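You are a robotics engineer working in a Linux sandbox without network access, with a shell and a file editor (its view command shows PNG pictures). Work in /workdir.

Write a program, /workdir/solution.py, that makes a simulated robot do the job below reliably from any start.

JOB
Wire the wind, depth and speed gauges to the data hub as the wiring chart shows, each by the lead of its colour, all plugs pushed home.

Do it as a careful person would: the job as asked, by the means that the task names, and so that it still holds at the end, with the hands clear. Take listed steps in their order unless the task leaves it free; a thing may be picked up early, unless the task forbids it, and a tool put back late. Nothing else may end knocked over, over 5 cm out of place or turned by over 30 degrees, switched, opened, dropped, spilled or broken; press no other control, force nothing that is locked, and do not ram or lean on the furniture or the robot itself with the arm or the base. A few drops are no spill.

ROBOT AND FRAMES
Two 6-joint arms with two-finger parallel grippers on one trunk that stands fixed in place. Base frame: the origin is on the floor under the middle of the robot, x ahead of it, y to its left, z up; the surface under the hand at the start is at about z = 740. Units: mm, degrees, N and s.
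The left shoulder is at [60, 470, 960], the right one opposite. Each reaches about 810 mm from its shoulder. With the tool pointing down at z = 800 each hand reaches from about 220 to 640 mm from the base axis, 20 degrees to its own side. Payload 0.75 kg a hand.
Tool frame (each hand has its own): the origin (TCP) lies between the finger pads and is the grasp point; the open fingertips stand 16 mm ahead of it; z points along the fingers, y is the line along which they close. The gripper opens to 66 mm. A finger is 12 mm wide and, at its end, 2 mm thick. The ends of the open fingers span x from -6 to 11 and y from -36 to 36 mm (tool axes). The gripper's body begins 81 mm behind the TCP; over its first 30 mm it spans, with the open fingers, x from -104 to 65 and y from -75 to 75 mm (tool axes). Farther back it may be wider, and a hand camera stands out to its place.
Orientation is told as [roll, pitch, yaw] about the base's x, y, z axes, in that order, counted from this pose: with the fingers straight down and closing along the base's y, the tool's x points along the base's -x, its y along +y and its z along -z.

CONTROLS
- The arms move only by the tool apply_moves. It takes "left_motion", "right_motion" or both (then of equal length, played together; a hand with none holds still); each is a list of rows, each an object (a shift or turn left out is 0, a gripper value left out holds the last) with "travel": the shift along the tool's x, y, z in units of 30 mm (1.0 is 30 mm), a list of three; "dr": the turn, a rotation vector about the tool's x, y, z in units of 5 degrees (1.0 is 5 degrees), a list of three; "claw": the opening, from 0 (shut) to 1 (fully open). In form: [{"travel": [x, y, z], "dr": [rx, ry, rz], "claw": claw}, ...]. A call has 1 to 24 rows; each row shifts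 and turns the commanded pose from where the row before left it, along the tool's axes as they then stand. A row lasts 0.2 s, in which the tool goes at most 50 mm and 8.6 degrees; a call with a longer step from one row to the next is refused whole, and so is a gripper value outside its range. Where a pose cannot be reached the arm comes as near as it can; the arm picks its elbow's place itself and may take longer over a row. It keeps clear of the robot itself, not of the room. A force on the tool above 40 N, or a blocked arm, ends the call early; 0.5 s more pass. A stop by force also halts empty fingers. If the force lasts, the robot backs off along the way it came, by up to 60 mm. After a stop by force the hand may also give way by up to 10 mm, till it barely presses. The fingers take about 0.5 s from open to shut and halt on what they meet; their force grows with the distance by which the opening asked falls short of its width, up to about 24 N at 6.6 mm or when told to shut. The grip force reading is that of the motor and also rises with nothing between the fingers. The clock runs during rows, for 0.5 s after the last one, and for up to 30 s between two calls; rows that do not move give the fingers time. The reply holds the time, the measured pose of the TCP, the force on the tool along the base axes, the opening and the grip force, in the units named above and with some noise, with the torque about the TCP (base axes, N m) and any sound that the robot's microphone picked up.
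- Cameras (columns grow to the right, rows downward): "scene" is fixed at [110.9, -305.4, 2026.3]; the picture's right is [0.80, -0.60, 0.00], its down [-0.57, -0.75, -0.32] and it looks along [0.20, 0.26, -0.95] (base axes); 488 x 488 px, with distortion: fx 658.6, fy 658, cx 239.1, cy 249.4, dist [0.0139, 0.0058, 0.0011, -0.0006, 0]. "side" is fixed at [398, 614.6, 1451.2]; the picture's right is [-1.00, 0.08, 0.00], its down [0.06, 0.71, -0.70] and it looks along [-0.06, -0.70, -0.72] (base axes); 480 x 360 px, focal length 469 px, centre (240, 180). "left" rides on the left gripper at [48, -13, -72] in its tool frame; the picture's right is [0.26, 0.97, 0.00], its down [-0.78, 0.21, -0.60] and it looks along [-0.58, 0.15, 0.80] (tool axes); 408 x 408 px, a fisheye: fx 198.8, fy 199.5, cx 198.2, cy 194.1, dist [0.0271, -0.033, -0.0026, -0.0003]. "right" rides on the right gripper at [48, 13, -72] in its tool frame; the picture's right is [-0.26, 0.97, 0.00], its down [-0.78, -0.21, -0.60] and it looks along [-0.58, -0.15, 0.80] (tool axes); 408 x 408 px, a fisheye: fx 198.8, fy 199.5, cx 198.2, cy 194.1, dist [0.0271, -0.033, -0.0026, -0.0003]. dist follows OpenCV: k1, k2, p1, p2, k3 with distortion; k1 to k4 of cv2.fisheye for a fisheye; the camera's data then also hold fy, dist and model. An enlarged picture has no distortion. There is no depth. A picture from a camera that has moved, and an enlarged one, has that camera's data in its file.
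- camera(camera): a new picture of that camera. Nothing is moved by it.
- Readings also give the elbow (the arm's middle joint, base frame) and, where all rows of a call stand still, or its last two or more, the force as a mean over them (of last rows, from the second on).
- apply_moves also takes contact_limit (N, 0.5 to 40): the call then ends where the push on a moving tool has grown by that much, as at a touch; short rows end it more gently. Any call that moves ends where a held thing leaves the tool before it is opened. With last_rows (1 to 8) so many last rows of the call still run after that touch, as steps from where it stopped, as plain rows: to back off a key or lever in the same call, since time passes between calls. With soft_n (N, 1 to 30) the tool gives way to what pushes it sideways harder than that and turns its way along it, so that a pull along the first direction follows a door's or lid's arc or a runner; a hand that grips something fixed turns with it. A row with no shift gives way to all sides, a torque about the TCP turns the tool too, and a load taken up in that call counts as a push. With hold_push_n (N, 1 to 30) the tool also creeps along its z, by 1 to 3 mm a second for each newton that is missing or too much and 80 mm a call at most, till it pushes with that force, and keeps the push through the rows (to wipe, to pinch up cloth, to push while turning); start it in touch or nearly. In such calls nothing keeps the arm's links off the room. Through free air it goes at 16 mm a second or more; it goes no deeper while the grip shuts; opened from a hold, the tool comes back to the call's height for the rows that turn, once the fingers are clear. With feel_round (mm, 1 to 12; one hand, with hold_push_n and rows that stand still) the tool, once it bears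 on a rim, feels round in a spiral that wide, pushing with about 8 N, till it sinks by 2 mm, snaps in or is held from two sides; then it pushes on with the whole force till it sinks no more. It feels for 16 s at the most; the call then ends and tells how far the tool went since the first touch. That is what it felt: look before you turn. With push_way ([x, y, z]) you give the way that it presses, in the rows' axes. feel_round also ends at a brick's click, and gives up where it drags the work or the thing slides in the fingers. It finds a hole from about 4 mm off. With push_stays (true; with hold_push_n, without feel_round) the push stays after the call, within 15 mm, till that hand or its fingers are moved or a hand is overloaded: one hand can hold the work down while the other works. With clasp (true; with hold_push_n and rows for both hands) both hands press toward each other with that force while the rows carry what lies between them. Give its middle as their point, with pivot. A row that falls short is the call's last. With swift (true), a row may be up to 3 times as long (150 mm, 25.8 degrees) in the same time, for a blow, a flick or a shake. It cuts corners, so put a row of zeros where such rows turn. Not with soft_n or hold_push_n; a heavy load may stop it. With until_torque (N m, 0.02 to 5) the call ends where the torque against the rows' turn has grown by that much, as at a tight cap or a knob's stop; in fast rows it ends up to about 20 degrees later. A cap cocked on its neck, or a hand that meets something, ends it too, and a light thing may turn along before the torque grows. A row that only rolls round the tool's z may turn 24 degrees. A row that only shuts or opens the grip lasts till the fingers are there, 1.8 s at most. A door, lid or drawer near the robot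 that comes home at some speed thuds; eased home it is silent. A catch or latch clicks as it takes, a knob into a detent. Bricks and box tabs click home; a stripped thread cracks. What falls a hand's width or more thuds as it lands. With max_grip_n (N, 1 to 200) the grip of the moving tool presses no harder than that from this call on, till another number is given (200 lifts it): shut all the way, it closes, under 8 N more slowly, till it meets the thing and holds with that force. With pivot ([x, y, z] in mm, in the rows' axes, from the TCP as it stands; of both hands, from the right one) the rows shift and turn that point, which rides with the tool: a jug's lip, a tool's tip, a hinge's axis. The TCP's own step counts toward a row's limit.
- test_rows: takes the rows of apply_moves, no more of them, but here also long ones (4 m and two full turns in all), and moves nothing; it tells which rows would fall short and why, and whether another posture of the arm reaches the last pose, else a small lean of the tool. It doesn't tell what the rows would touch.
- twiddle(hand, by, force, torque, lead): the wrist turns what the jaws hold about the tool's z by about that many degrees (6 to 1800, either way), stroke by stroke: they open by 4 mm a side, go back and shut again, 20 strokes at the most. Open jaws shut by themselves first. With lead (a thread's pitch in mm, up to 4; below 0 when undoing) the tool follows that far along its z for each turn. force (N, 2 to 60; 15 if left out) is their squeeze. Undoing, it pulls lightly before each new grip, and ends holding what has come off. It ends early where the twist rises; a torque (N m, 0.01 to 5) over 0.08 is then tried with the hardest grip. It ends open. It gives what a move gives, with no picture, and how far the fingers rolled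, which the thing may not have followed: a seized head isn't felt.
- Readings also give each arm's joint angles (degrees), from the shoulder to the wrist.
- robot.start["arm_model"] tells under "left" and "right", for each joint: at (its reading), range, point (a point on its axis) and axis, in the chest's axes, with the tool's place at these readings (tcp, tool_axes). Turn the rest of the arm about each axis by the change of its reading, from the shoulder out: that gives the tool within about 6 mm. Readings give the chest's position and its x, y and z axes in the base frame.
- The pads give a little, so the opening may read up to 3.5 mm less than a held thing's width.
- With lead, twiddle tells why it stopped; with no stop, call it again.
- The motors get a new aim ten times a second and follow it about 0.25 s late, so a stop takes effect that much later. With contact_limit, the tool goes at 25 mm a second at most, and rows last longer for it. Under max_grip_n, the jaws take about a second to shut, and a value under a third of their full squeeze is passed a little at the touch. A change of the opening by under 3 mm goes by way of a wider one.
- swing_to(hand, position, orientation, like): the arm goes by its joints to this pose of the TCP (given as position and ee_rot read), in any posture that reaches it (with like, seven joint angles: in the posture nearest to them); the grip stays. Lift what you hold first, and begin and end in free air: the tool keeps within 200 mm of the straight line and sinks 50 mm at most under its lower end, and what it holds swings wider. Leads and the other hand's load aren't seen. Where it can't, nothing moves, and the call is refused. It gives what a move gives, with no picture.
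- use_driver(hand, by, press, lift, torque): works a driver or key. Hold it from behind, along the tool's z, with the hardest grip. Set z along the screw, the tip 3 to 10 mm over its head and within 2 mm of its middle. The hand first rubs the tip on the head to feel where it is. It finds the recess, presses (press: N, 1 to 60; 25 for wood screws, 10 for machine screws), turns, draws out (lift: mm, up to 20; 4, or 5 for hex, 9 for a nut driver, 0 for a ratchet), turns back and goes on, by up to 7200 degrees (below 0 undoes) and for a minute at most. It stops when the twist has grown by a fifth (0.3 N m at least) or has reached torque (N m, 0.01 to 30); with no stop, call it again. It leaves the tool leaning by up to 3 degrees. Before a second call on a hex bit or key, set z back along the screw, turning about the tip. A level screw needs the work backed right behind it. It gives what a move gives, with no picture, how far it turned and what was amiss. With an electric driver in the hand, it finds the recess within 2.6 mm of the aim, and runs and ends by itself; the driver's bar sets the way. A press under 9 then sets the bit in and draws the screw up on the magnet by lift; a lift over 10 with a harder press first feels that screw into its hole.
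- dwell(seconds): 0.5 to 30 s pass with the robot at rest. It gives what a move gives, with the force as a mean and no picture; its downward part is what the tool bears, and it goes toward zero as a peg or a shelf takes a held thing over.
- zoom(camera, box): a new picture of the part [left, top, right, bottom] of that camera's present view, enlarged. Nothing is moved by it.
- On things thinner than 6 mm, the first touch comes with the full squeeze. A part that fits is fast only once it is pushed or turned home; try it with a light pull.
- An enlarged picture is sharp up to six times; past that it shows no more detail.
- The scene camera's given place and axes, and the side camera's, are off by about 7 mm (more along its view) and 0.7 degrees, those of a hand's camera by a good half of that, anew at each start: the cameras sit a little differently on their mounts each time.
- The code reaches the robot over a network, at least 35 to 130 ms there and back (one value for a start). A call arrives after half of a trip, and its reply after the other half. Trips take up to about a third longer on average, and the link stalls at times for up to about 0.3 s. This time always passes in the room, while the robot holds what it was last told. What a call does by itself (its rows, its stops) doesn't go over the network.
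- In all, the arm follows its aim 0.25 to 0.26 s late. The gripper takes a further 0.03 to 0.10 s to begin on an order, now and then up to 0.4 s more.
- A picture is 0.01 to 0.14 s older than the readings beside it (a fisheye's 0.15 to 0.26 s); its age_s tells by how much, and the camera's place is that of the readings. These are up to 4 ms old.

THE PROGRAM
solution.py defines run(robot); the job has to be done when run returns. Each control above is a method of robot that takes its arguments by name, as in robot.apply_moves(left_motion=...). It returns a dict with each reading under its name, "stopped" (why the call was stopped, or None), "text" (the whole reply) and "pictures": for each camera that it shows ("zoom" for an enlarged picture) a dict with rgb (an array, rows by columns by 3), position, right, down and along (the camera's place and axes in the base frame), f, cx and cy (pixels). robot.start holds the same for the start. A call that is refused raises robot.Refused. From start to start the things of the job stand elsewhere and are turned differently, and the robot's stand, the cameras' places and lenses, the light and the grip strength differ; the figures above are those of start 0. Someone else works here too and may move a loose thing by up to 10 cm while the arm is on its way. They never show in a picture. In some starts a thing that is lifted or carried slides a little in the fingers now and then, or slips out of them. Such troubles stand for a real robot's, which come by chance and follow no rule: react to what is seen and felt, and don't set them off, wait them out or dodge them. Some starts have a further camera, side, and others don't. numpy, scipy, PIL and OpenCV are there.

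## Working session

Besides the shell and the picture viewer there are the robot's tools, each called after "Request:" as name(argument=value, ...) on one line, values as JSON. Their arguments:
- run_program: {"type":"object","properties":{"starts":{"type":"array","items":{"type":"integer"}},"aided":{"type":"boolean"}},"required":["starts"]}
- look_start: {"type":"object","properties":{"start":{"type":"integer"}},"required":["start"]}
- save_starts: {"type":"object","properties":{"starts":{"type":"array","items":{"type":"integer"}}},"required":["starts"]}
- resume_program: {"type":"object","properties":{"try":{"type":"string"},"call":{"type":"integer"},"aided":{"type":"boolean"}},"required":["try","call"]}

Start 0 reads:
time: 0.0
left_position: [318.6, 152.2, 1045.8]
left_ee_rot: [0.7, 0.5, -0.2]
left_ft_force: [-0.7, -0.2, -0.2]
left_torque: [-0.03, -0.01, 0.02]
left_gripper_width: 65.9
left_finger_force: 0.1
left_joint angles: [50.9, 10.4, 0.0, 79.4, 0.0, 91.1, 50.7]
left_elbow: [131.0, 383.1, 1244.0]
right_position: [329.0, -125.9, 1002.9]
right_ee_rot: [-0.7, 0.6, 0.3]
right_ft_force: [-1.4, -0.5, 0.9]
right_torque: [-0.05, 0.05, 0.01]
right_gripper_width: 65.9
right_finger_force: 0.1
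right_joint angles: [51.9, 16.3, 0.0, 79.2, 0.1, 85.5, 51.6]
right_elbow: [146.9, -359.0, 1231.0]
chest position: [0.1, 0.0, 959.9]
chest axes: [[1.0, 0.0, 0.0], [0.0, 1.0, 0.0], [0.0, 0.0, 1.0]]
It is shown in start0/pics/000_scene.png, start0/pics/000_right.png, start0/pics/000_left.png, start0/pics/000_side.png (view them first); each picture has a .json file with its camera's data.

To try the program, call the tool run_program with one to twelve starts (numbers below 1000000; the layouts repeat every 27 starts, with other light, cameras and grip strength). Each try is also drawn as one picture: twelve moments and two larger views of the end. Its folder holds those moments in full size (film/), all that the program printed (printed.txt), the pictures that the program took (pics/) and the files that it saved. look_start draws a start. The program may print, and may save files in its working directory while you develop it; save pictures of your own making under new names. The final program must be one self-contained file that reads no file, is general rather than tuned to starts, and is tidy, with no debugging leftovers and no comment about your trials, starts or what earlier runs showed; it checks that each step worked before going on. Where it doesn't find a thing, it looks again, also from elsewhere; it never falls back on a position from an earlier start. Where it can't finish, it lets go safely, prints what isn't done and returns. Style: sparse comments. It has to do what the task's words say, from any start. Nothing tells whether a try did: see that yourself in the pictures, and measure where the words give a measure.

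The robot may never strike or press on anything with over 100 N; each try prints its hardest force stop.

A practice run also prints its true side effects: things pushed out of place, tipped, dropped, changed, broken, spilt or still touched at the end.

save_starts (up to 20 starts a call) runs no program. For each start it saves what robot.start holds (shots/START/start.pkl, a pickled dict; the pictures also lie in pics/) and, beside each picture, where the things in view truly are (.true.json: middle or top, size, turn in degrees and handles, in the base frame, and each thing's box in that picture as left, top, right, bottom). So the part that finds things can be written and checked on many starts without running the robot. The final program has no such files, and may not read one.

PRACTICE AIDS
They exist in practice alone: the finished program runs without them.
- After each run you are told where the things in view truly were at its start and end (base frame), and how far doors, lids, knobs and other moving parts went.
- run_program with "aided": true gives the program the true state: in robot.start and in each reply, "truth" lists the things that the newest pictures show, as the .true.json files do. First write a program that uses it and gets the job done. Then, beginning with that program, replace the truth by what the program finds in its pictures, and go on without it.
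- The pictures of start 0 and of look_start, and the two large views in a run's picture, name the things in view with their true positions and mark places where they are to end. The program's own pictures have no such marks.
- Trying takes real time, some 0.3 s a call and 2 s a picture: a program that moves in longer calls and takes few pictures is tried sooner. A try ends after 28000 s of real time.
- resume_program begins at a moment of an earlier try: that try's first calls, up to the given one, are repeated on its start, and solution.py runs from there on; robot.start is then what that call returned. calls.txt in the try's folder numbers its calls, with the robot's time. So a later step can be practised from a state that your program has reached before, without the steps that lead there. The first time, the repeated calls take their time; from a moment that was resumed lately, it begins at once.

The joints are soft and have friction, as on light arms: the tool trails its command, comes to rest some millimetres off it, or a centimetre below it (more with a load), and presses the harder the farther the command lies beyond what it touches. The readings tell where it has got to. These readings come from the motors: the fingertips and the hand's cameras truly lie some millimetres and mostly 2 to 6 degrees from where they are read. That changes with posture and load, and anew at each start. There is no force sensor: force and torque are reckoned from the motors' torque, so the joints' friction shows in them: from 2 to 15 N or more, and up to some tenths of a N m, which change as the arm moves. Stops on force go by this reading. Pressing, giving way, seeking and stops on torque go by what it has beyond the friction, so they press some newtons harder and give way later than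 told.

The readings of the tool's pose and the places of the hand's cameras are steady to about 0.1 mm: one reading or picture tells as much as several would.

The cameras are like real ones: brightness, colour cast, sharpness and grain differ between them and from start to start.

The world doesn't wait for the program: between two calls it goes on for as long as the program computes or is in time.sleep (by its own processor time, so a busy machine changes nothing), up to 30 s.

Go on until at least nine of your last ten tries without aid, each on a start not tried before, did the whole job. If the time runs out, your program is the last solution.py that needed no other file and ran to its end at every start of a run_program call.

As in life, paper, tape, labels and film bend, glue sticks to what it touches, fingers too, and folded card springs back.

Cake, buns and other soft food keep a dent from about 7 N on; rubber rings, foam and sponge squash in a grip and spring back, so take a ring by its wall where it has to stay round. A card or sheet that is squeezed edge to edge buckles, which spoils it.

```bash
cd /workdir; ls -laR . | head -60; for f in start0/pics/*.json; do echo $f; cat $f; echo; done; nproc; free -g; python3 -c "import cv2, numpy, scipy; print(cv2.__version__, numpy.__version__, scipy.__version__)"
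```

```text
.:
total 16
drwxr-xr-x  4 agent agent 4096 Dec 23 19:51 .
drwxr-xr-x 22 root  root  4096 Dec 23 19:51 ..
drwxr-xr-x  2 agent agent 4096 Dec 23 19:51 pics
drwxr-xr-x  3 agent agent 4096 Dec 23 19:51 start0

./pics:
total 8
drwxr-xr-x 2 agent agent 4096 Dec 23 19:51 .
drwxr-xr-x 4 agent agent 4096 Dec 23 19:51 ..

./start0:
total 12
drwxr-xr-x 3 agent agent 4096 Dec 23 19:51 .
drwxr-xr-x 4 agent agent 4096 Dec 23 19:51 ..
drwxr-xr-x 2 agent agent 4096 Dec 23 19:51 pics

./start0/pics:
total 1188
drwxr-xr-x 2 agent agent   4096 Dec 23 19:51 .
drwxr-xr-x 3 agent agent   4096 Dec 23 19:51 ..
-rw-r--r-- 1 agent agent    272 Jan  1  1970 000_left.json
-rw-r--r-- 1 agent agent 253283 Jan  1  1970 000_left.png
-rw-r--r-- 1 agent agent    275 Jan  1  1970 000_right.json
-rw-r--r-- 1 agent agent 261772 Jan  1  1970 000_right.png
-rw-r--r-- 1 agent agent    274 Jan  1  1970 000_scene.json
-rw-r--r-- 1 agent agent 391579 Jan  1  1970 000_scene.png
-rw-r--r-- 1 agent agent    195 Jan  1  1970 000_side.json
-rw-r--r-- 1 agent agent 278866 Jan  1  1970 000_side.png
start0/pics/000_left.json
{"position": [270.3, 138.4, 1117.1], "right": [-0.2532, 0.9673, 0.0135], "down": [0.7807, 0.196, 0.5934], "along": [0.5714, 0.1608, -0.8048], "f": 198.8, "cx": 198.2, "cy": 194.1, "fy": 199.5, "dist": [0.0271, -0.033, -0.0026, -0.0003], "model": "fisheye", "age_s": 0.201}
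start0/pics/000_right.json
{"position": [280.3, -113.7, 1075.5], "right": [0.2514, 0.9678, -0.0134], "down": [0.782, -0.1949, 0.5921], "along": [0.5704, -0.1593, -0.8058], "f": 198.8, "cx": 198.2, "cy": 194.1, "fy": 199.5, "dist": [0.0271, -0.033, -0.0026, -0.0003], "model": "fisheye", "age_s": 0.203}
start0/pics/000_scene.json
{"position": [110.9, -305.4, 2026.3], "right": [0.7981, -0.6025, 0.0], "down": [-0.5699, -0.7549, -0.3246], "along": [0.1956, 0.259, -0.9459], "f": 658.6, "cx": 239.1, "cy": 249.4, "fy": 658.0, "dist": [0.0139, 0.0058, 0.0011, -0.0006, 0], "model": "radial", "age_s": 0.102}
start0/pics/000_side.json
{"position": [398.0, 614.6, 1451.2], "right": [-0.9966, 0.0825, 0.0], "down": [0.059, 0.7131, -0.6986], "along": [-0.0576, -0.6962, -0.7155], "f": 468.6, "cx": 240.0, "cy": 180.0, "age_s": 0.127}
2
               total        used        free      shared  buff/cache   available
Mem:               3           0           3           0           0           3
Swap:              0           0           0
4.12.0 2.3.5 1.16.1
```

View /workdir/start0/pics/000_scene.png

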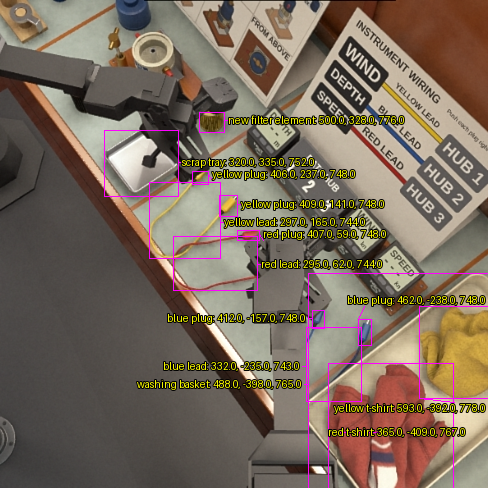

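View /workdir/start0/pics/000_right.png

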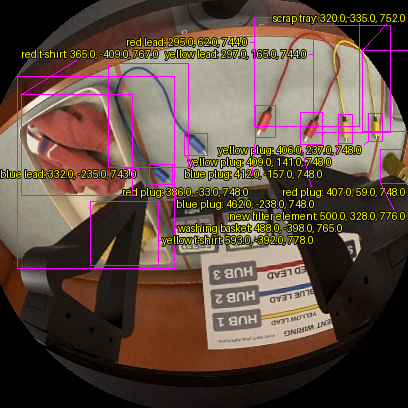

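View /workdir/start0/pics/000_left.png

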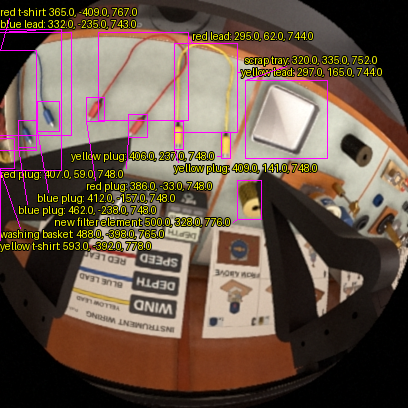

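View /workdir/start0/pics/000_side.png

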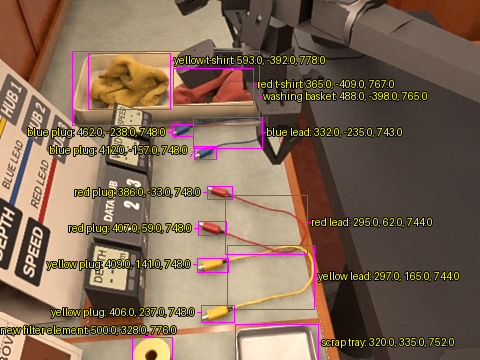

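Request:
save_starts(starts=[0,1,2,3,4,5,6,7,8,9,10,11,12,13])

```text
shots/0: start.pkl, pics/000_scene.true.json, pics/000_right.true.json, pics/000_left.true.json, pics/000_side.true.json
shots/1: start.pkl, pics/000_scene.true.json, pics/000_right.true.json, pics/000_left.true.json, pics/000_side.true.json
shots/2: start.pkl, pics/000_scene.true.json, pics/000_right.true.json, pics/000_left.true.json, pics/000_side.true.json
shots/3: start.pkl, pics/000_scene.true.json, pics/000_right.true.json, pics/000_left.true.json, pics/000_side.true.json
shots/4: start.pkl, pics/000_scene.true.json, pics/000_right.true.json, pics/000_left.true.json, pics/000_side.true.json
shots/5: start.pkl, pics/000_scene.true.json, pics/000_right.true.json, pics/000_left.true.json, pics/000_side.true.json
shots/6: start.pkl, pics/000_scene.true.json, pics/000_right.true.json, pics/000_left.true.json, pics/000_side.true.json
shots/7: start.pkl, pics/000_scene.true.json, pics/000_right.true.json, pics/000_left.true.json, pics/000_side.true.json
shots/8: start.pkl, pics/000_scene.true.json, pics/000_right.true.json, pics/000_left.true.json, pics/000_side.true.json
shots/9: start.pkl, pics/000_scene.true.json, pics/000_right.true.json, pics/000_left.true.json, pics/000_side.true.json
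shots/10: start.pkl, pics/000_scene.true.json, pics/000_right.true.json, pics/000_left.true.json, pics/000_side.true.json
shots/11: start.pkl, pics/000_scene.true.json, pics/000_right.true.json, pics/000_left.true.json, pics/000_side.true.json
shots/12: start.pkl, pics/000_scene.true.json, pics/000_right.true.json, pics/000_left.true.json, pics/000_side.true.json
shots/13: start.pkl, pics/000_scene.true.json, pics/000_right.true.json, pics/000_left.true.json, pics/000_side.true.json
```

```bash
cd /workdir; ls shots/0 shots/0/pics; cat shots/0/pics/000_scene.true.json; echo; cat shots/0/pics/000_side.true.json; python3 -c "
import pickle
d=pickle.load(open('shots/0/start.pkl','rb'))
for k,v in d.items():
    if k=='pictures':
        for c,p in v.items(): print(c,{kk:(vv if kk!='rgb' else vv.shape) for kk,vv in p.items()})
    else: print(k,repr(v))
"; pip list 2>/dev/null
```

```text
shots/0:
pics
start.pkl

shots/0/pics:
000_left.json
000_left.png
000_left.true.json
000_right.json
000_right.png
000_right.true.json
000_scene.json
000_scene.png
000_scene.true.json
000_side.json
000_side.png
000_side.true.json
{"time_s": 0.0, "things": [{"name": "yellow lead", "centre": [297.0, 165.0, 744.0], "corners": [[239.0, 185.0, 743.0], [245.0, 120.0, 747.0], [384.0, 135.0, 748.0], [381.0, 230.0, 748.0]], "top_z": 748.0, "box": [149, 182, 220, 258]}, {"name": "yellow plug", "centre": [406.0, 237.0, 748.0], "size": [16.0, 16.0, 55.0], "yaw": -74.0, "tilt": 90, "foot_top_z": [740.0, 756.0], "box": [192, 171, 208, 184]}, {"name": "yellow plug", "centre": [409.0, 141.0, 748.0], "size": [16.0, 16.0, 55.0], "yaw": -77.0, "tilt": 90, "foot_top_z": [740.0, 756.0], "box": [219, 195, 237, 216]}, {"name": "red lead", "centre": [295.0, 62.0, 744.0], "corners": [[233.0, 55.0, 742.0], [364.0,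 -21.0, 748.0], [384.0, 71.0, 748.0], [262.0, 121.0, 743.0]], "top_z": 748.0, "box": [173, 236, 257, 290]}, {"name": "red plug", "centre": [407.0, 59.0, 748.0], "size": [16.0, 16.0, 55.0], "yaw": -118.0, "tilt": 90, "foot_top_z": [740.0, 756.0], "box": [237, 230, 259, 240]}, {"name": "red plug", "centre": [386.0, -33.0, 748.0], "size": [16.0, 16.0, 55.0], "yaw": -118.0, "tilt": 90, "foot_top_z": [740.0, 756.0]}, {"name": "blue lead", "centre": [332.0, -235.0, 743.0], "corners": [[261.0, -218.0, 742.0], [287.0, -274.0, 742.0], [441.0, -252.0, 748.0], [390.0, -170.0, 748.0]], "top_z": 748.0, "box": [306, 327, 361, 401]}, {"name": "blue plug", "centre": [412.0, -157.0, 748.0], "size": [16.0, 16.0, 55.0], "yaw": -58.0, "tilt": 90, "foot_top_z": [740.0, 756.0], "box": [312, 310, 324, 328]}, {"name": "blue plug", "centre": [462.0, -238.0, 748.0], "size": [16.0, 16.0, 55.0], "yaw": -58.0, "tilt": 90, "foot_top_z": [740.0, 756.0], "box": [358, 319, 371, 345]}, {"name": "scrap tray", "centre": [320.0, 335.0, 752.0], "size": [120.0, 120.0, 25.0], "yaw": -90.0, "tilt": 0, "foot_top_z": [740.0, 765.0], "box": [104, 130, 178, 196]}, {"name": "new filter element", "centre": [500.0, 328.0, 776.0], "size": [54.0, 54.0, 72.0], "yaw": -90.0, "tilt": 0, "foot_top_z": [740.0, 812.0], "box": [199, 112, 224, 132]}, {"name": "red t-shirt", "centre": [365.0, -409.0, 767.0], "corners": [[275.0, -486.0, 754.0], [471.0, -480.0, 755.0], [481.0, -330.0, 748.0], [317.0, -308.0, 750.0]], "top_z": 815.0, "own_corners": [[393.0, -422.0, 746.0], [404.0, -399.0, 746.0], [354.0, -317.0, 745.0], [458.0, -485.0, 745.0]], "lies_open": 0.25, "neck": [351.0, -453.0, 745.0], "box": [328, 363, 453, 500]}, {"name": "washing basket", "centre": [488.0, -398.0, 765.0], "size": [244.0, 456.0, 50.0], "yaw": -90.0, "tilt":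 0, "foot_top_z": [740.0, 790.0], "box": [308, 273, 489, 500]}, {"name": "yellow t-shirt", "centre": [593.0, -392.0, 778.0], "corners": [[492.0, -389.0, 782.0], [635.0, -494.0, 745.0], [701.0, -397.0, 746.0], [544.0, -308.0, 748.0]], "top_z": 859.0, "own_corners": [[610.0, -370.0, 745.0], [602.0, -421.0, 746.0], [630.0, -474.0, 745.0], [543.0, -344.0, 745.0]], "lies_open": 0.18, "neck": [596.0, -421.0, 811.0], "box": [419, 306, 489, 398]}]}
{"time_s": 0.0, "things": [{"name": "yellow lead", "centre": [297.0, 165.0, 744.0], "corners": [[239.0, 185.0, 743.0], [245.0, 120.0, 747.0], [384.0, 135.0, 748.0], [381.0, 230.0, 748.0]], "top_z": 748.0, "box": [227, 245, 314, 309]}, {"name": "yellow plug", "centre": [406.0, 237.0, 748.0], "size": [16.0, 16.0, 55.0], "yaw": -74.0, "tilt": 90, "foot_top_z": [740.0, 756.0], "box": [201, 305, 234, 322]}, {"name": "yellow plug", "centre": [409.0, 141.0, 748.0], "size": [16.0, 16.0, 55.0], "yaw": -77.0, "tilt": 90, "foot_top_z": [740.0, 756.0], "box": [197, 258, 228, 272]}, {"name": "red lead", "centre": [295.0, 62.0, 744.0], "corners": [[233.0, 55.0, 742.0], [364.0, -21.0, 748.0], [384.0, 71.0, 748.0], [262.0, 121.0, 743.0]], "top_z": 748.0, "box": [225, 195, 307, 254]}, {"name": "red plug", "centre": [407.0, 59.0, 748.0], "size": [16.0, 16.0, 55.0], "yaw": -118.0, "tilt": 90, "foot_top_z": [740.0, 756.0], "box": [198, 221, 226, 235]}, {"name": "red plug", "centre": [386.0, -33.0, 748.0], "size": [16.0, 16.0, 55.0], "yaw": -118.0, "tilt": 90, "foot_top_z": [740.0, 756.0], "box": [207, 186, 232, 199]}, {"name": "blue lead", "centre": [332.0, -235.0, 743.0], "corners": [[261.0, -218.0, 742.0], [287.0, -274.0, 742.0], [441.0, -252.0, 748.0], [390.0, -170.0, 748.0]], "top_z": 748.0, "box": [193, 117, 262, 148]}, {"name": "blue plug", "centre":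 [412.0, -157.0, 748.0], "size": [16.0, 16.0, 55.0], "yaw": -58.0, "tilt": 90, "foot_top_z": [740.0, 756.0], "box": [194, 146, 216, 159]}, {"name": "blue plug", "centre": [462.0, -238.0, 748.0], "size": [16.0, 16.0, 55.0], "yaw": -58.0, "tilt": 90, "foot_top_z": [740.0, 756.0], "box": [172, 124, 193, 136]}, {"name": "scrap tray", "centre": [320.0, 335.0, 752.0], "size": [120.0, 120.0, 25.0], "yaw": -90.0, "tilt": 0, "foot_top_z": [740.0, 765.0], "box": [235, 324, 318, 360]}, {"name": "new filter element", "centre": [500.0, 328.0, 776.0], "size": [54.0, 54.0, 72.0], "yaw": -90.0, "tilt": 0, "foot_top_z": [740.0, 812.0], "box": [132, 337, 172, 360]}, {"name": "red t-shirt", "centre": [365.0, -409.0, 767.0], "corners": [[275.0, -486.0, 754.0], [471.0, -480.0, 755.0], [481.0, -330.0, 748.0], [317.0, -308.0, 750.0]], "top_z": 815.0, "own_corners": [[393.0, -422.0, 746.0], [404.0, -399.0, 746.0], [354.0, -317.0, 745.0], [458.0, -485.0, 745.0]], "lies_open": 0.25, "neck": [351.0, -453.0, 745.0], "box": [173, 68, 253, 105]}, {"name": "washing basket", "centre": [488.0, -398.0, 765.0], "size": [244.0, 456.0, 50.0], "yaw": -90.0, "tilt": 0, "foot_top_z": [740.0, 790.0], "box": [72, 51, 259, 125]}, {"name": "yellow t-shirt", "centre": [593.0, -392.0, 778.0], "corners": [[492.0, -389.0, 782.0], [635.0, -494.0, 745.0], [701.0, -397.0, 746.0], [544.0, -308.0, 748.0]], "top_z": 859.0, "own_corners": [[610.0, -370.0, 745.0], [602.0, -421.0, 746.0], [630.0, -474.0, 745.0], [543.0, -344.0, 745.0]], "lies_open": 0.18, "neck": [596.0, -421.0, 811.0], "box": [88, 53, 170, 109]}]}stopped None
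text 'time: 0.0\nleft_position: [318.6, 152.2, 1045.8]\nleft_ee_rot: [0.7, 0.5, -0.2]\nleft_ft_force: [-0.7, -0.2, -0.2]\nleft_torque: [-0.03, -0.01, 0.02]\nleft_gripper_width: 65.9\nleft_finger_force: 0.1\nleft_joint angles: [50.9, 10.4, 0.0, 79.4, 0.0, 91.1, 50.7]\nleft_elbow: [131.0, 383.1, 1244.0]\nright_position: [329.0, -125.9, 1002.9]\nright_ee_rot: [-0.7, 0.6, 0.3]\nright_ft_force: [-1.4, -0.5, 0.9]\nright_torque: [-0.05, 0.05, 0.01]\nright_gripper_width: 65.9\nright_finger_force: 0.1\nright_joint angles: [51.9, 16.3, 0.0, 79.2, 0.1, 85.5, 51.6]\nright_elbow: [146.9, -359.0, 1231.0]\nchest position: [0.1, 0.0, 959.9]\nchest axes: [[1.0, 0.0, 0.0], [0.0, 1.0, 0.0], [0.0, 0.0, 1.0]]'
time 0.0
left_position [318.6, 152.2, 1045.8]
left_ee_rot [0.7, 0.5, -0.2]
left_ft_force [-0.7, -0.2, -0.2]
left_torque [-0.03, -0.01, 0.02]
left_gripper_width 65.9
left_finger_force 0.1
left_joint angles [50.9, 10.4, 0.0, 79.4, 0.0, 91.1, 50.7]
left_elbow [131.0, 383.1, 1244.0]
right_position [329.0, -125.9, 1002.9]
right_ee_rot [-0.7, 0.6, 0.3]
right_ft_force [-1.4, -0.5, 0.9]
right_torque [-0.05, 0.05, 0.01]
right_gripper_width 65.9
right_finger_force 0.1
right_joint angles [51.9, 16.3, 0.0, 79.2, 0.1, 85.5, 51.6]
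right_elbow [146.9, -359.0, 1231.0]
chest position [0.1, 0.0, 959.9]
chest axes [[1.0, 0.0, 0.0], [0.0, 1.0, 0.0], [0.0, 0.0, 1.0]]
scene {'position': array([ 110.9, -305.4, 2026.3]), 'right': array([ 0.7981, -0.6025,  0.    ]), 'down': array([-0.5699, -0.7549, -0.3246]), 'along': array([ 0.1956,  0.259 , -0.9459]), 'f': 658.6, 'cx': 239.1, 'cy': 249.4, 'fy': 658.0, 'dist': array([ 0.0139,  0.0058,  0.0011, -0.0006,  0.    ]), 'model': 'radial', 'age_s': 0.102, 'rgb': (488, 488, 3)}
right {'position': array([ 280.3, -113.7, 1075.5]), 'right': array([ 0.2514,  0.9678, -0.0134]), 'down': array([ 0.782 , -0.1949,  0.5921]), 'along': array([ 0.5704, -0.1593, -0.8058]), 'f': 198.8, 'cx': 198.2, 'cy': 194.1, 'fy': 199.5, 'dist': array([ 0.0271, -0.033 , -0.0026, -0.0003]), 'model': 'fisheye', 'age_s': 0.203, 'rgb': (408, 408, 3)}
left {'position': array([ 270.3,  138.4, 1117.1]), 'right': array([-0.2532,  0.9673,  0.0135]), 'down': array([0.7807, 0.196 , 0.5934]), 'along': array([ 0.5714,  0.1608, -0.8048]), 'f': 198.8, 'cx': 198.2, 'cy': 194.1, 'fy': 199.5, 'dist': array([ 0.0271, -0.033 , -0.0026, -0.0003]), 'model': 'fisheye', 'age_s': 0.201, 'rgb': (408, 408, 3)}
side {'position': array([ 398. ,  614.6, 1451.2]), 'right': array([-0.9966,  0.0825,  0.    ]), 'down': array([ 0.059 ,  0.7131, -0.6986]), 'along': array([-0.0576, -0.6962, -0.7155]), 'f': 468.6, 'cx': 240.0, 'cy': 180.0, 'age_s': 0.127, 'rgb': (360, 480, 3)}
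arm_model {'left': {'at': [50.85, 10.4, 0.0, 79.4, 0.0, 91.1, 50.65], 'range': [[-175.0, 175.0], [-104.0, 70.0], [0.0, 0.0], [2.0, 178.0], [-175.0, 175.0], [-105.0, 126.0], [-175.0, 175.0]], 'point': [[60.0, 470.0, -48.1], [60.0, 470.0, 0.0], [60.0, 470.0, 0.0], [131.2, 382.6, 284.3], [257.4, 227.5, 285.0], [320.6, 149.9, 285.4], [319.5, 151.2, 180.7]], 'axis': [[0.0, 0.0, -1.0], [0.7755, 0.6313, 0.0], [0.0, 0.0, 0.0], [0.7755, 0.6313, 0.0], [-0.6313, 0.7755, -0.0035], [0.7755, 0.6313, 0.0], [0.0099, -0.0121, 0.9999]], 'slides': [False, False, False, False, False, False, False], 'tcp': [318.7, 152.3, 85.7], 'tool_axes': [[-1.0, 0.0027, 0.0091], [0.0028, 0.9999, 0.0121], [-0.0091, 0.0121, -0.9999]]}, 'right': {'at': [51.93, 16.26, 0.0, 79.2, 0.11, 85.46, 51.61], 'range': [[-175.0, 175.0], [-104.0, 70.0], [0.0, 0.0], [2.0, 178.0], [-175.0, 175.0], [-105.0, 126.0], [-175.0, 175.0]], 'point': [[60.0, -470.0, -48.0], [60.0, -470.0, 0.0], [60.0, -470.0, 0.0], [147.0, -358.9, 271.3], [269.8, -202.1, 252.3], [331.2, -123.7, 242.8], [330.0, -124.9, 138.0]], 'axis': [[0.0, 0.0, 1.0], [-0.7873, 0.6166, 0.0], [0.0, 0.0, 0.0], [-0.7873, 0.6166, 0.0], [0.6138, 0.7837, -0.0952], [-0.7872, 0.6167, 0.0019], [-0.0114, -0.0115, -0.9999]], 'slides': [False, False, False, False, False, False, False], 'tcp': [329.0, -126.0, 43.0], 'tool_axes': [[-0.9999, -0.0046, 0.0107], [-0.0047, 0.9999, -0.0114], [-0.0106, -0.0115, -0.9999]]}}
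```

Request:
save_starts(starts=[14,15,16,17,18,19,20,21,22,23,24,25,26])

```text
shots/14: start.pkl, pics/000_scene.true.json, pics/000_right.true.json, pics/000_left.true.json, pics/000_side.true.json
shots/15: start.pkl, pics/000_scene.true.json, pics/000_right.true.json, pics/000_left.true.json, pics/000_side.true.json
shots/16: start.pkl, pics/000_scene.true.json, pics/000_right.true.json, pics/000_left.true.json, pics/000_side.true.json
shots/17: start.pkl, pics/000_scene.true.json, pics/000_right.true.json, pics/000_left.true.json, pics/000_side.true.json
shots/18: start.pkl, pics/000_scene.true.json, pics/000_right.true.json, pics/000_left.true.json, pics/000_side.true.json
shots/19: start.pkl, pics/000_scene.true.json, pics/000_right.true.json, pics/000_left.true.json, pics/000_side.true.json
shots/20: start.pkl, pics/000_scene.true.json, pics/000_right.true.json, pics/000_left.true.json, pics/000_side.true.json
shots/21: start.pkl, pics/000_scene.true.json, pics/000_right.true.json, pics/000_left.true.json, pics/000_side.true.json
shots/22: start.pkl, pics/000_scene.true.json, pics/000_right.true.json, pics/000_left.true.json, pics/000_side.true.json
shots/23: start.pkl, pics/000_scene.true.json, pics/000_right.true.json, pics/000_left.true.json, pics/000_side.true.json
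shots/24: start.pkl, pics/000_scene.true.json, pics/000_right.true.json, pics/000_left.true.json, pics/000_side.true.json
shots/25: start.pkl, pics/000_scene.true.json, pics/000_right.true.json, pics/000_left.true.json, pics/000_side.true.json
shots/26: start.pkl, pics/000_scene.true.json, pics/000_right.true.json, pics/000_left.true.json, pics/000_side.true.json
```

```bash
cd /workdir; mkdir -p tmp; cat > tmp/m.py <<'E'
import pickle,cv2,numpy as np,sys
def sheet(cam,ids,cols,out,scale=1):
    ims=[]
    for i in ids:
        d=pickle.load(open(f'shots/{i}/start.pkl','rb'))
        if cam not in d['pictures']: print('no',cam,i); continue
        im=d['pictures'][cam]['rgb'][:,:,::-1].copy()
        if scale!=1: im=cv2.resize(im,None,fx=scale,fy=scale,interpolation=cv2.INTER_CUBIC)
        cv2.putText(im,str(i),(5,20),0,0.7,(0,255,0),2)
        ims.append(im)
    H=max(i.shape[0] for i in ims);W=max(i.shape[1] for i in ims)
    rows=(len(ims)+cols-1)//cols
    S=np.zeros((rows*H,cols*W,3),np.uint8)
    for k,im in enumerate(ims):
        S[k//cols*H:k//cols*H+im.shape[0],k%cols*W:k%cols*W+im.shape[1]]=im
    cv2.imwrite(out,S)
sheet('scene',range(0,9),3,'tmp/s0.png')
sheet('scene',range(9,18),3,'tmp/s1.png')
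sheet('scene',range(18,27),3,'tmp/s2.png')
sheet('side',range(0,12),3,'tmp/d0.png')
sheet('side',range(12,27),3,'tmp/d1.png')
E
python3 tmp/m.py; python3 - <<'E'
import json,glob,pickle
for i in range(27):
    th={}
    for f in glob.glob(f'/workdir/shots/{i}/pics/*.true.json'):
        for t in json.load(open(f))['things']:
            th[(t['name'],tuple(t['centre']))]=t
    d=pickle.load(open(f'/workdir/shots/{i}/start.pkl','rb'))
    print(i,d['chest position'],d['left_position'],d['right_position'],list(d['pictures']))
    print('   ',[(k[0][0],[int(x) for x in k[1]],t['yaw']) for k,t in sorted(th.items(),key=lambda a:a[0][1][1]) if 'plug' in k[0]])
    print('   ',[(k[0],[int(x) for x in k[1]]) for k,t in th.items() if 'plug' not in k[0] and 'lead' not in k[0]])
E
```

```text
0 [0.1, 0.0, 959.9] [318.6, 152.2, 1045.8] [329.0, -125.9, 1002.9] ['scene', 'right', 'left', 'side']
    [('b', [462, -238, 748], -58.0), ('b', [412, -157, 748], -58.0), ('r', [386, -33, 748], -118.0), ('r', [407, 59, 748], -118.0), ('y', [409, 141, 748], -77.0), ('y', [406, 237, 748], -74.0)]
    [('scrap tray', [320, 335, 752]), ('new filter element', [500, 328, 776]), ('red t-shirt', [365, -409, 767]), ('washing basket', [488, -398, 765]), ('yellow t-shirt', [593, -392, 778])]
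1 [-0.0, -0.1, 960.0] [320.1, 150.0, 1029.8] [332.1, -118.0, 1003.1] ['scene', 'right', 'left', 'side']
    [('b', [399, -197, 748], -61.0), ('b', [353, -112, 748], -61.0), ('r', [415, -61, 748], -73.0), ('r', [388, 31, 748], -73.0), ('y', [437, 109, 748], -106.0), ('y', [463, 201, 748], -106.0)]
    [('scrap tray', [320, 335, 752]), ('new filter element', [500, 328, 776]), ('red t-shirt', [365, -409, 767]), ('washing basket', [488, -398, 765]), ('yellow t-shirt', [593, -392, 778])]
2 [0.2, -0.1, 959.8] [325.4, 137.3, 1003.2] [315.1, -159.3, 1081.0] ['scene', 'right', 'left', 'side']
    [('b', [476, -171, 748], -92.0), ('b', [479, -75, 748], -92.0), ('r', [389, -72, 748], -111.0), ('r', [424, 18, 748], -111.0), ('y', [366, 80, 748], -107.0), ('y', [395, 171, 748], -107.0)]
    [('scrap tray', [320, 335, 752]), ('new filter element', [500, 328, 776]), ('red t-shirt', [365, -409, 767]), ('washing basket', [488, -398, 765])]
3 [0.1, -0.0, 960.0] [319.6, 150.6, 1026.5] [375.1, -181.5, 1003.5] ['scene', 'right', 'left', 'side']
    [('b', [452, -232, 748], -66.0), ('b', [413, -144, 748], -66.0), ('r', [459, -73, 748], -80.0), ('r', [442, 21, 748], -80.0), ('y', [432, 150, 748], -77.0), ('y', [411, 244, 748], -77.0)]
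    [('red t-shirt', [365, -409, 767]), ('scrap tray', [320, 335, 752]), ('washing basket', [488, -398, 765]), ('new filter element', [500, 328, 776]), ('yellow t-shirt', [593, -392, 778]), ('wiring chart', [721, 10, 873])]
4 [-0.1, 0.1, 960.1] [360.7, 210.2, 1038.2] [347.2, -58.3, 1001.9] ['scene', 'right', 'left', 'side']
    [('b', [392, -132, 748], -88.0), ('b', [388, -36, 748], -88.0), ('r', [427, 47, 748], -96.0), ('r', [438, 142, 748], -96.0), ('y', [415, 189, 748], -109.0), ('y', [446, 279, 748], -109.0)]
    [('new filter element', [500, 378, 776]), ('scrap tray', [320, 385, 752]), ('red t-shirt', [365, -359, 767]), ('washing basket', [488, -348, 765]), ('wiring chart', [721, 58, 873]), ('yellow t-shirt', [593, -341, 778]), ('tee bolt', [419, 608, 807])]
5 [0.0, -0.0, 960.0] [274.0, 91.0, 1060.4] [264.6, -115.6, 1087.8] ['scene', 'right', 'left', 'side']
    [('b', [402, -179, 748], -76.0), ('b', [380, -87, 748], -71.0), ('r', [470, -66, 748], -58.0), ('r', [418, 16, 748], -58.0), ('y', [414, 115, 748], -99.0), ('y', [430, 210, 748], -99.0)]
    [('scrap tray', [320, 335, 752]), ('new filter element', [500, 328, 776]), ('red t-shirt', [365, -409, 767])]
6 [0.0, -0.0, 960.0] [341.5, 240.8, 1090.0] [284.1, -51.2, 1067.3] ['scene', 'right', 'left', 'side']
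    [('b', [459, -153, 748], -78.0), ('b', [438, -59, 748], -78.0), ('r', [369, 48, 748], -127.0), ('r', [426, 125, 748], -127.0), ('y', [415, 217, 748], -121.0), ('y', [466, 299, 748], -121.0)]
    [('scrap tray', [320, 385, 752]), ('new filter element', [500, 378, 776]), ('red t-shirt', [365, -359, 767])]
7 [0.1, -0.0, 960.0] [316.2, 157.8, 1048.2] [264.4, -115.2, 1074.0] ['scene', 'right', 'left', 'side']
    [('b', [397, -173, 748], -84.0), ('b', [387, -77, 748], -84.0), ('r', [426, -27, 748], -72.0), ('r', [397, 64, 748], -72.0), ('y', [422, 163, 748], -103.0), ('y', [444, 257, 748], -103.0)]
    [('scrap tray', [320, 335, 752]), ('new filter element', [500, 328, 776]), ('red t-shirt', [365, -409, 767])]
8 [0.1, -0.0, 959.9] [279.6, 72.9, 1056.3] [311.9, -166.5, 1086.7] ['scene', 'right', 'left', 'side']
    [('b', [392, -259, 748], -63.0), ('b', [348, -174, 748], -63.0), ('r', [402, 1, 748], -95.0), ('y', [460, 52, 748], -90.0), ('r', [411, 97, 748], -96.0), ('y', [460, 148, 748], -90.0)]
    [('scrap tray', [320, 285, 752]), ('new filter element', [500, 278, 776]), ('red t-shirt', [365, -459, 767])]
9 [-0.1, -0.0, 960.0] [346.0, 235.3, 1094.2] [328.3, -128.7, 1003.2] ['scene', 'right', 'left', 'side']
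    [('b', [434, -166, 748], -64.0), ('b', [392, -80, 748], -65.0), ('r', [441, -15, 748], -55.0), ('r', [386, 64, 748], -55.0), ('y', [361, 153, 748], -115.0), ('y', [402, 241, 748], -115.0)]
    [('red t-shirt', [365, -359, 767]), ('washing basket', [488, -348, 765]), ('scrap tray', [320, 385, 752]), ('new filter element', [500, 378, 776]), ('yellow t-shirt', [593, -342, 778])]
10 [0.1, 0.1, 960.1] [346.9, 60.2, 1002.8] [348.6, -230.3, 1068.7] ['scene', 'right', 'left', 'side']
    [('b', [420, -253, 748], -79.0), ('b', [402, -159, 748], -79.0), ('r', [399, -111, 748], -101.0), ('r', [413, -17, 748], -99.0), ('y', [408, 39, 748], -73.0), ('y', [377, 128, 748], -71.0)]
    [('scrap tray', [320, 285, 752]), ('new filter element', [500, 278, 776]), ('red t-shirt', [365, -459, 767]), ('washing basket', [488, -448, 765]), ('wiring chart', [716, -45, 873]), ('yellow t-shirt', [593, -442, 778])]
11 [-0.0, 0.0, 959.9] [273.2, 93.9, 1059.2] [319.9, -149.9, 1040.0] ['scene', 'right', 'left', 'side']
    [('b', [376, -183, 748], -69.0), ('b', [342, -93, 748], -69.0), ('r', [411, -36, 748], -75.0), ('y', [430, 6, 748], -95.0), ('r', [388, 58, 748], -73.0), ('y', [449, 102, 748], -104.0)]
    [('red t-shirt', [365, -409, 767]), ('scrap tray', [320, 335, 752]), ('washing basket', [488, -398, 765]), ('new filter element', [500, 328, 776])]
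12 [0.0, 0.0, 959.9] [333.1, 117.2, 1048.2] [260.7, -123.4, 1082.8] ['scene', 'right', 'left', 'side']
    [('b', [366, -174, 748], -128.0), ('b', [428, -102, 748], -123.0), ('r', [403, -7, 748], -98.0), ('r', [432, 49, 748], -108.0), ('y', [377, 106, 748], -116.0), ('y', [419, 192, 748], -116.0)]
    [('scrap tray', [320, 335, 752]), ('new filter element', [500, 328, 776]), ('red t-shirt', [365, -409, 767])]
13 [-0.0, -0.1, 960.1] [310.5, 169.2, 1052.3] [343.2, -79.5, 1002.0] ['scene', 'right', 'left', 'side']
    [('b', [414, -112, 748], -126.0), ('b', [474, -37, 748], -129.0), ('r', [444, 28, 748], -79.0), ('r', [422, 117, 748], -77.0), ('y', [461, 189, 748], -56.0), ('y', [407, 268, 748], -56.0)]
    [('red t-shirt', [365, -359, 767]), ('scrap tray', [320, 385, 752]), ('new filter element', [500, 378, 776]), ('washing basket', [488, -348, 765]), ('yellow t-shirt', [593, -342, 778])]
14 [0.1, -0.0, 960.0] [320.4, 149.1, 1047.7] [332.9, -115.8, 1003.2] ['scene', 'right', 'left', 'side']
    [('b', [388, -185, 748], -67.0), ('b', [351, -97, 748], -67.0), ('r', [395, -39, 748], -100.0), ('r', [412, 56, 748], -100.0), ('y', [404, 127, 748], -99.0), ('y', [419, 222, 748], -99.0)]
    [('scrap tray', [320, 335, 752]), ('new filter element', [500, 328, 776]), ('red t-shirt', [365, -409, 767]), ('washing basket', [488, -398, 765]), ('yellow t-shirt', [593, -392, 778])]
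15 [0.2, -0.1, 960.0] [341.9, 86.3, 1002.5] [301.9, -183.3, 1093.7] ['scene', 'right', 'left', 'side']
    [('b', [386, -262, 748], -102.0), ('b', [406, -168, 748], -102.0), ('r', [459, -120, 748], -84.0), ('r', [449, -24, 748], -84.0), ('y', [423, 58, 748], -64.0), ('y', [381, 144, 748], -64.0)]
    [('scrap tray', [320, 285, 752]), ('new filter element', [500, 278, 776]), ('red t-shirt', [365, -459, 767]), ('wiring chart', [724, -79, 873])]
16 [0.0, 0.0, 960.0] [331.8, 118.7, 1003.1] [323.4, -139.6, 1025.5] ['scene', 'right', 'left', 'side']
    [('b', [413, -275, 748], -123.0), ('b', [466, -195, 748], -123.0), ('r', [455, -53, 748], -77.0), ('r', [433, 41, 748], -77.0), ('y', [447, 97, 748], -75.0), ('y', [423, 189, 748], -75.0)]
    [('scrap tray', [320, 285, 752]), ('new filter element', [500, 278, 776]), ('red t-shirt', [365, -459, 767]), ('clogged filter element', [305, 485, 776]), ('tee bolt', [419, 507, 807]), ('washing basket', [488, -448, 765])]
17 [-0.1, -0.0, 960.0] [316.7, 157.6, 1088.8] [335.2, -109.8, 1040.6] ['scene', 'right', 'left', 'side']
    [('b', [380, -144, 748], -119.0), ('b', [428, -61, 748], -116.0), ('r', [476, 52, 748], -61.0), ('r', [429, 136, 748], -61.0), ('y', [475, 210, 748], -53.0), ('y', [417, 286, 748], -53.0)]
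    [('red t-shirt', [365, -359, 767]), ('washing basket', [488, -348, 765]), ('scrap tray', [320, 385, 752]), ('new filter element', [500, 378, 776]), ('yellow t-shirt', [593, -342, 778])]
18 [0.1, 0.0, 959.9] [272.6, 96.7, 1058.4] [338.2, -99.3, 1041.8] ['scene', 'right', 'left', 'side']
    [('b', [408, -188, 748], -96.0), ('b', [416, -92, 748], -93.0), ('r', [429, -44, 748], -65.0), ('r', [388, 43, 748], -65.0), ('y', [389, 149, 748], -123.0), ('y', [442, 229, 748], -123.0)]
    [('scrap tray', [320, 335, 752]), ('red t-shirt', [365, -409, 767]), ('new filter element', [500, 328, 776]), ('washing basket', [488, -398, 765])]
19 [-0.1, 0.1, 959.9] [363.7, 205.5, 1003.9] [313.6, -162.7, 1090.4] ['scene', 'right', 'left', 'side']
    [('b', [358, -117, 748], -99.0), ('r', [454, -54, 748], -75.0), ('b', [371, -23, 748], -97.0), ('r', [428, 39, 748], -75.0), ('y', [468, 84, 748], -83.0), ('y', [456, 179, 748], -83.0)]
    [('new filter element', [500, 328, 776]), ('scrap tray', [320, 335, 752]), ('tee bolt', [419, 557, 807]), ('clogged filter element', [305, 535, 776]), ('red t-shirt', [365, -409, 767]), ('wiring chart', [721, 15, 873]), ('washing basket', [488, -398, 765])]
20 [-0.1, 0.0, 959.9] [373.1, 187.2, 1003.1] [333.0, -114.9, 1002.7] ['scene', 'right', 'left', 'side']
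    [('b', [426, -238, 748], -121.0), ('b', [475, -155, 748], -121.0), ('r', [408, -9, 748], -115.0), ('r', [451, 76, 748], -109.0), ('y', [418, 152, 748], -95.0), ('y', [423, 240, 748], -91.0)]
    [('new filter element', [500, 328, 776]), ('scrap tray', [320, 335, 752]), ('red t-shirt', [365, -409, 767]), ('washing basket', [488, -398, 765]), ('tee bolt', [419, 557, 807]), ('clogged filter element', [305, 535, 776]), ('wiring chart', [726, 0, 873])]
21 [0.0, 0.1, 960.0] [296.0, 194.6, 1104.2] [350.8, -30.5, 1001.2] ['scene', 'right', 'left', 'side']
    [('b', [413, -98, 748], -126.0), ('b', [469, -20, 748], -126.0), ('r', [409, 71, 748], -111.0), ('r', [444, 160, 748], -111.0), ('y', [396, 231, 748], -110.0), ('y', [430, 320, 748], -110.0)]
    [('red t-shirt', [365, -309, 767]), ('washing basket', [488, -298, 765]), ('yellow t-shirt', [593, -292, 778]), ('wiring chart', [722, 111, 873]), ('scrap tray', [320, 435, 752]), ('new filter element', [500, 428, 776])]
22 [0.1, -0.0, 960.0] [326.0, 135.6, 1003.3] [378.1, -175.4, 1003.0] ['scene', 'right', 'left', 'side']
    [('b', [421, -109, 748], -77.0), ('r', [419, -63, 748], -78.0), ('b', [400, -15, 748], -76.0), ('r', [399, 31, 748], -79.0), ('y', [442, 160, 748], -88.0), ('y', [439, 256, 748], -88.0)]
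    [('scrap tray', [320, 335, 752]), ('red t-shirt', [365, -409, 767]), ('new filter element', [500, 328, 776]), ('washing basket', [488, -398, 765]), ('yellow t-shirt', [593, -392, 778]), ('wiring chart', [718, -1, 873])]
23 [-0.1, 0.1, 959.9] [378.1, 176.6, 1003.1] [320.9, -146.7, 1055.3] ['scene', 'right', 'left', 'side']
    [('b', [451, -171, 748], -60.0), ('b', [403, -87, 748], -61.0), ('r', [476, -52, 748], -81.0), ('r', [461, 43, 748], -81.0), ('y', [431, 134, 748], -65.0), ('y', [391, 221, 748], -65.0)]
    [('new filter element', [500, 328, 776]), ('scrap tray', [320, 335, 752]), ('red t-shirt', [365, -409, 767]), ('tee bolt', [419, 557, 807]), ('washing basket', [488, -398, 765]), ('clogged filter element', [305, 535, 776]), ('wiring chart', [720, -22, 873])]
24 [-0.1, -0.1, 960.1] [308.8, 171.4, 1064.0] [334.3, -111.3, 1049.2] ['scene', 'right', 'left', 'side']
    [('b', [388, -219, 748], -82.0), ('b', [374, -124, 748], -82.0), ('r', [453, -47, 748], -70.0), ('r', [421, 43, 748], -70.0), ('y', [411, 137, 748], -101.0), ('y', [430, 231, 748], -101.0)]
    [('scrap tray', [320, 335, 752]), ('new filter element', [500, 328, 776]), ('red t-shirt', [365, -409, 767]), ('washing basket', [488, -398, 765])]
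25 [0.1, -0.1, 959.9] [331.5, 119.9, 1029.3] [322.1, -143.3, 1029.7] ['scene', 'right', 'left', 'side']
    [('b', [403, -222, 748], -91.0), ('b', [404, -126, 748], -91.0), ('r', [446, -18, 748], -60.0), ('r', [398, 65, 748], -60.0), ('y', [397, 123, 748], -105.0), ('y', [422, 215, 748], -105.0)]
    [('scrap tray', [320, 335, 752]), ('new filter element', [500, 328, 776]), ('red t-shirt', [365, -409, 767]), ('washing basket', [488, -398, 765]), ('yellow t-shirt', [593, -391, 778])]
26 [0.1, -0.0, 959.9] [394.5, 203.7, 1002.9] [343.3, -76.9, 1002.6] ['scene', 'right', 'left', 'side']
    [('b', [392, -168, 748], -84.0), ('b', [382, -72, 748], -84.0), ('r', [450, 50, 748], -94.0), ('y', [369, 62, 748], -78.0), ('r', [456, 146, 748], -94.0), ('y', [350, 156, 748], -78.0)]
    [('new filter element', [500, 378, 776]), ('scrap tray', [320, 385, 752]), ('red t-shirt', [365, -359, 767]), ('wiring chart', [721, 66, 873]), ('washing basket', [488, -348, 765]), ('yellow t-shirt', [593, -342, 778]), ('tee bolt', [419, 607, 807])]
```

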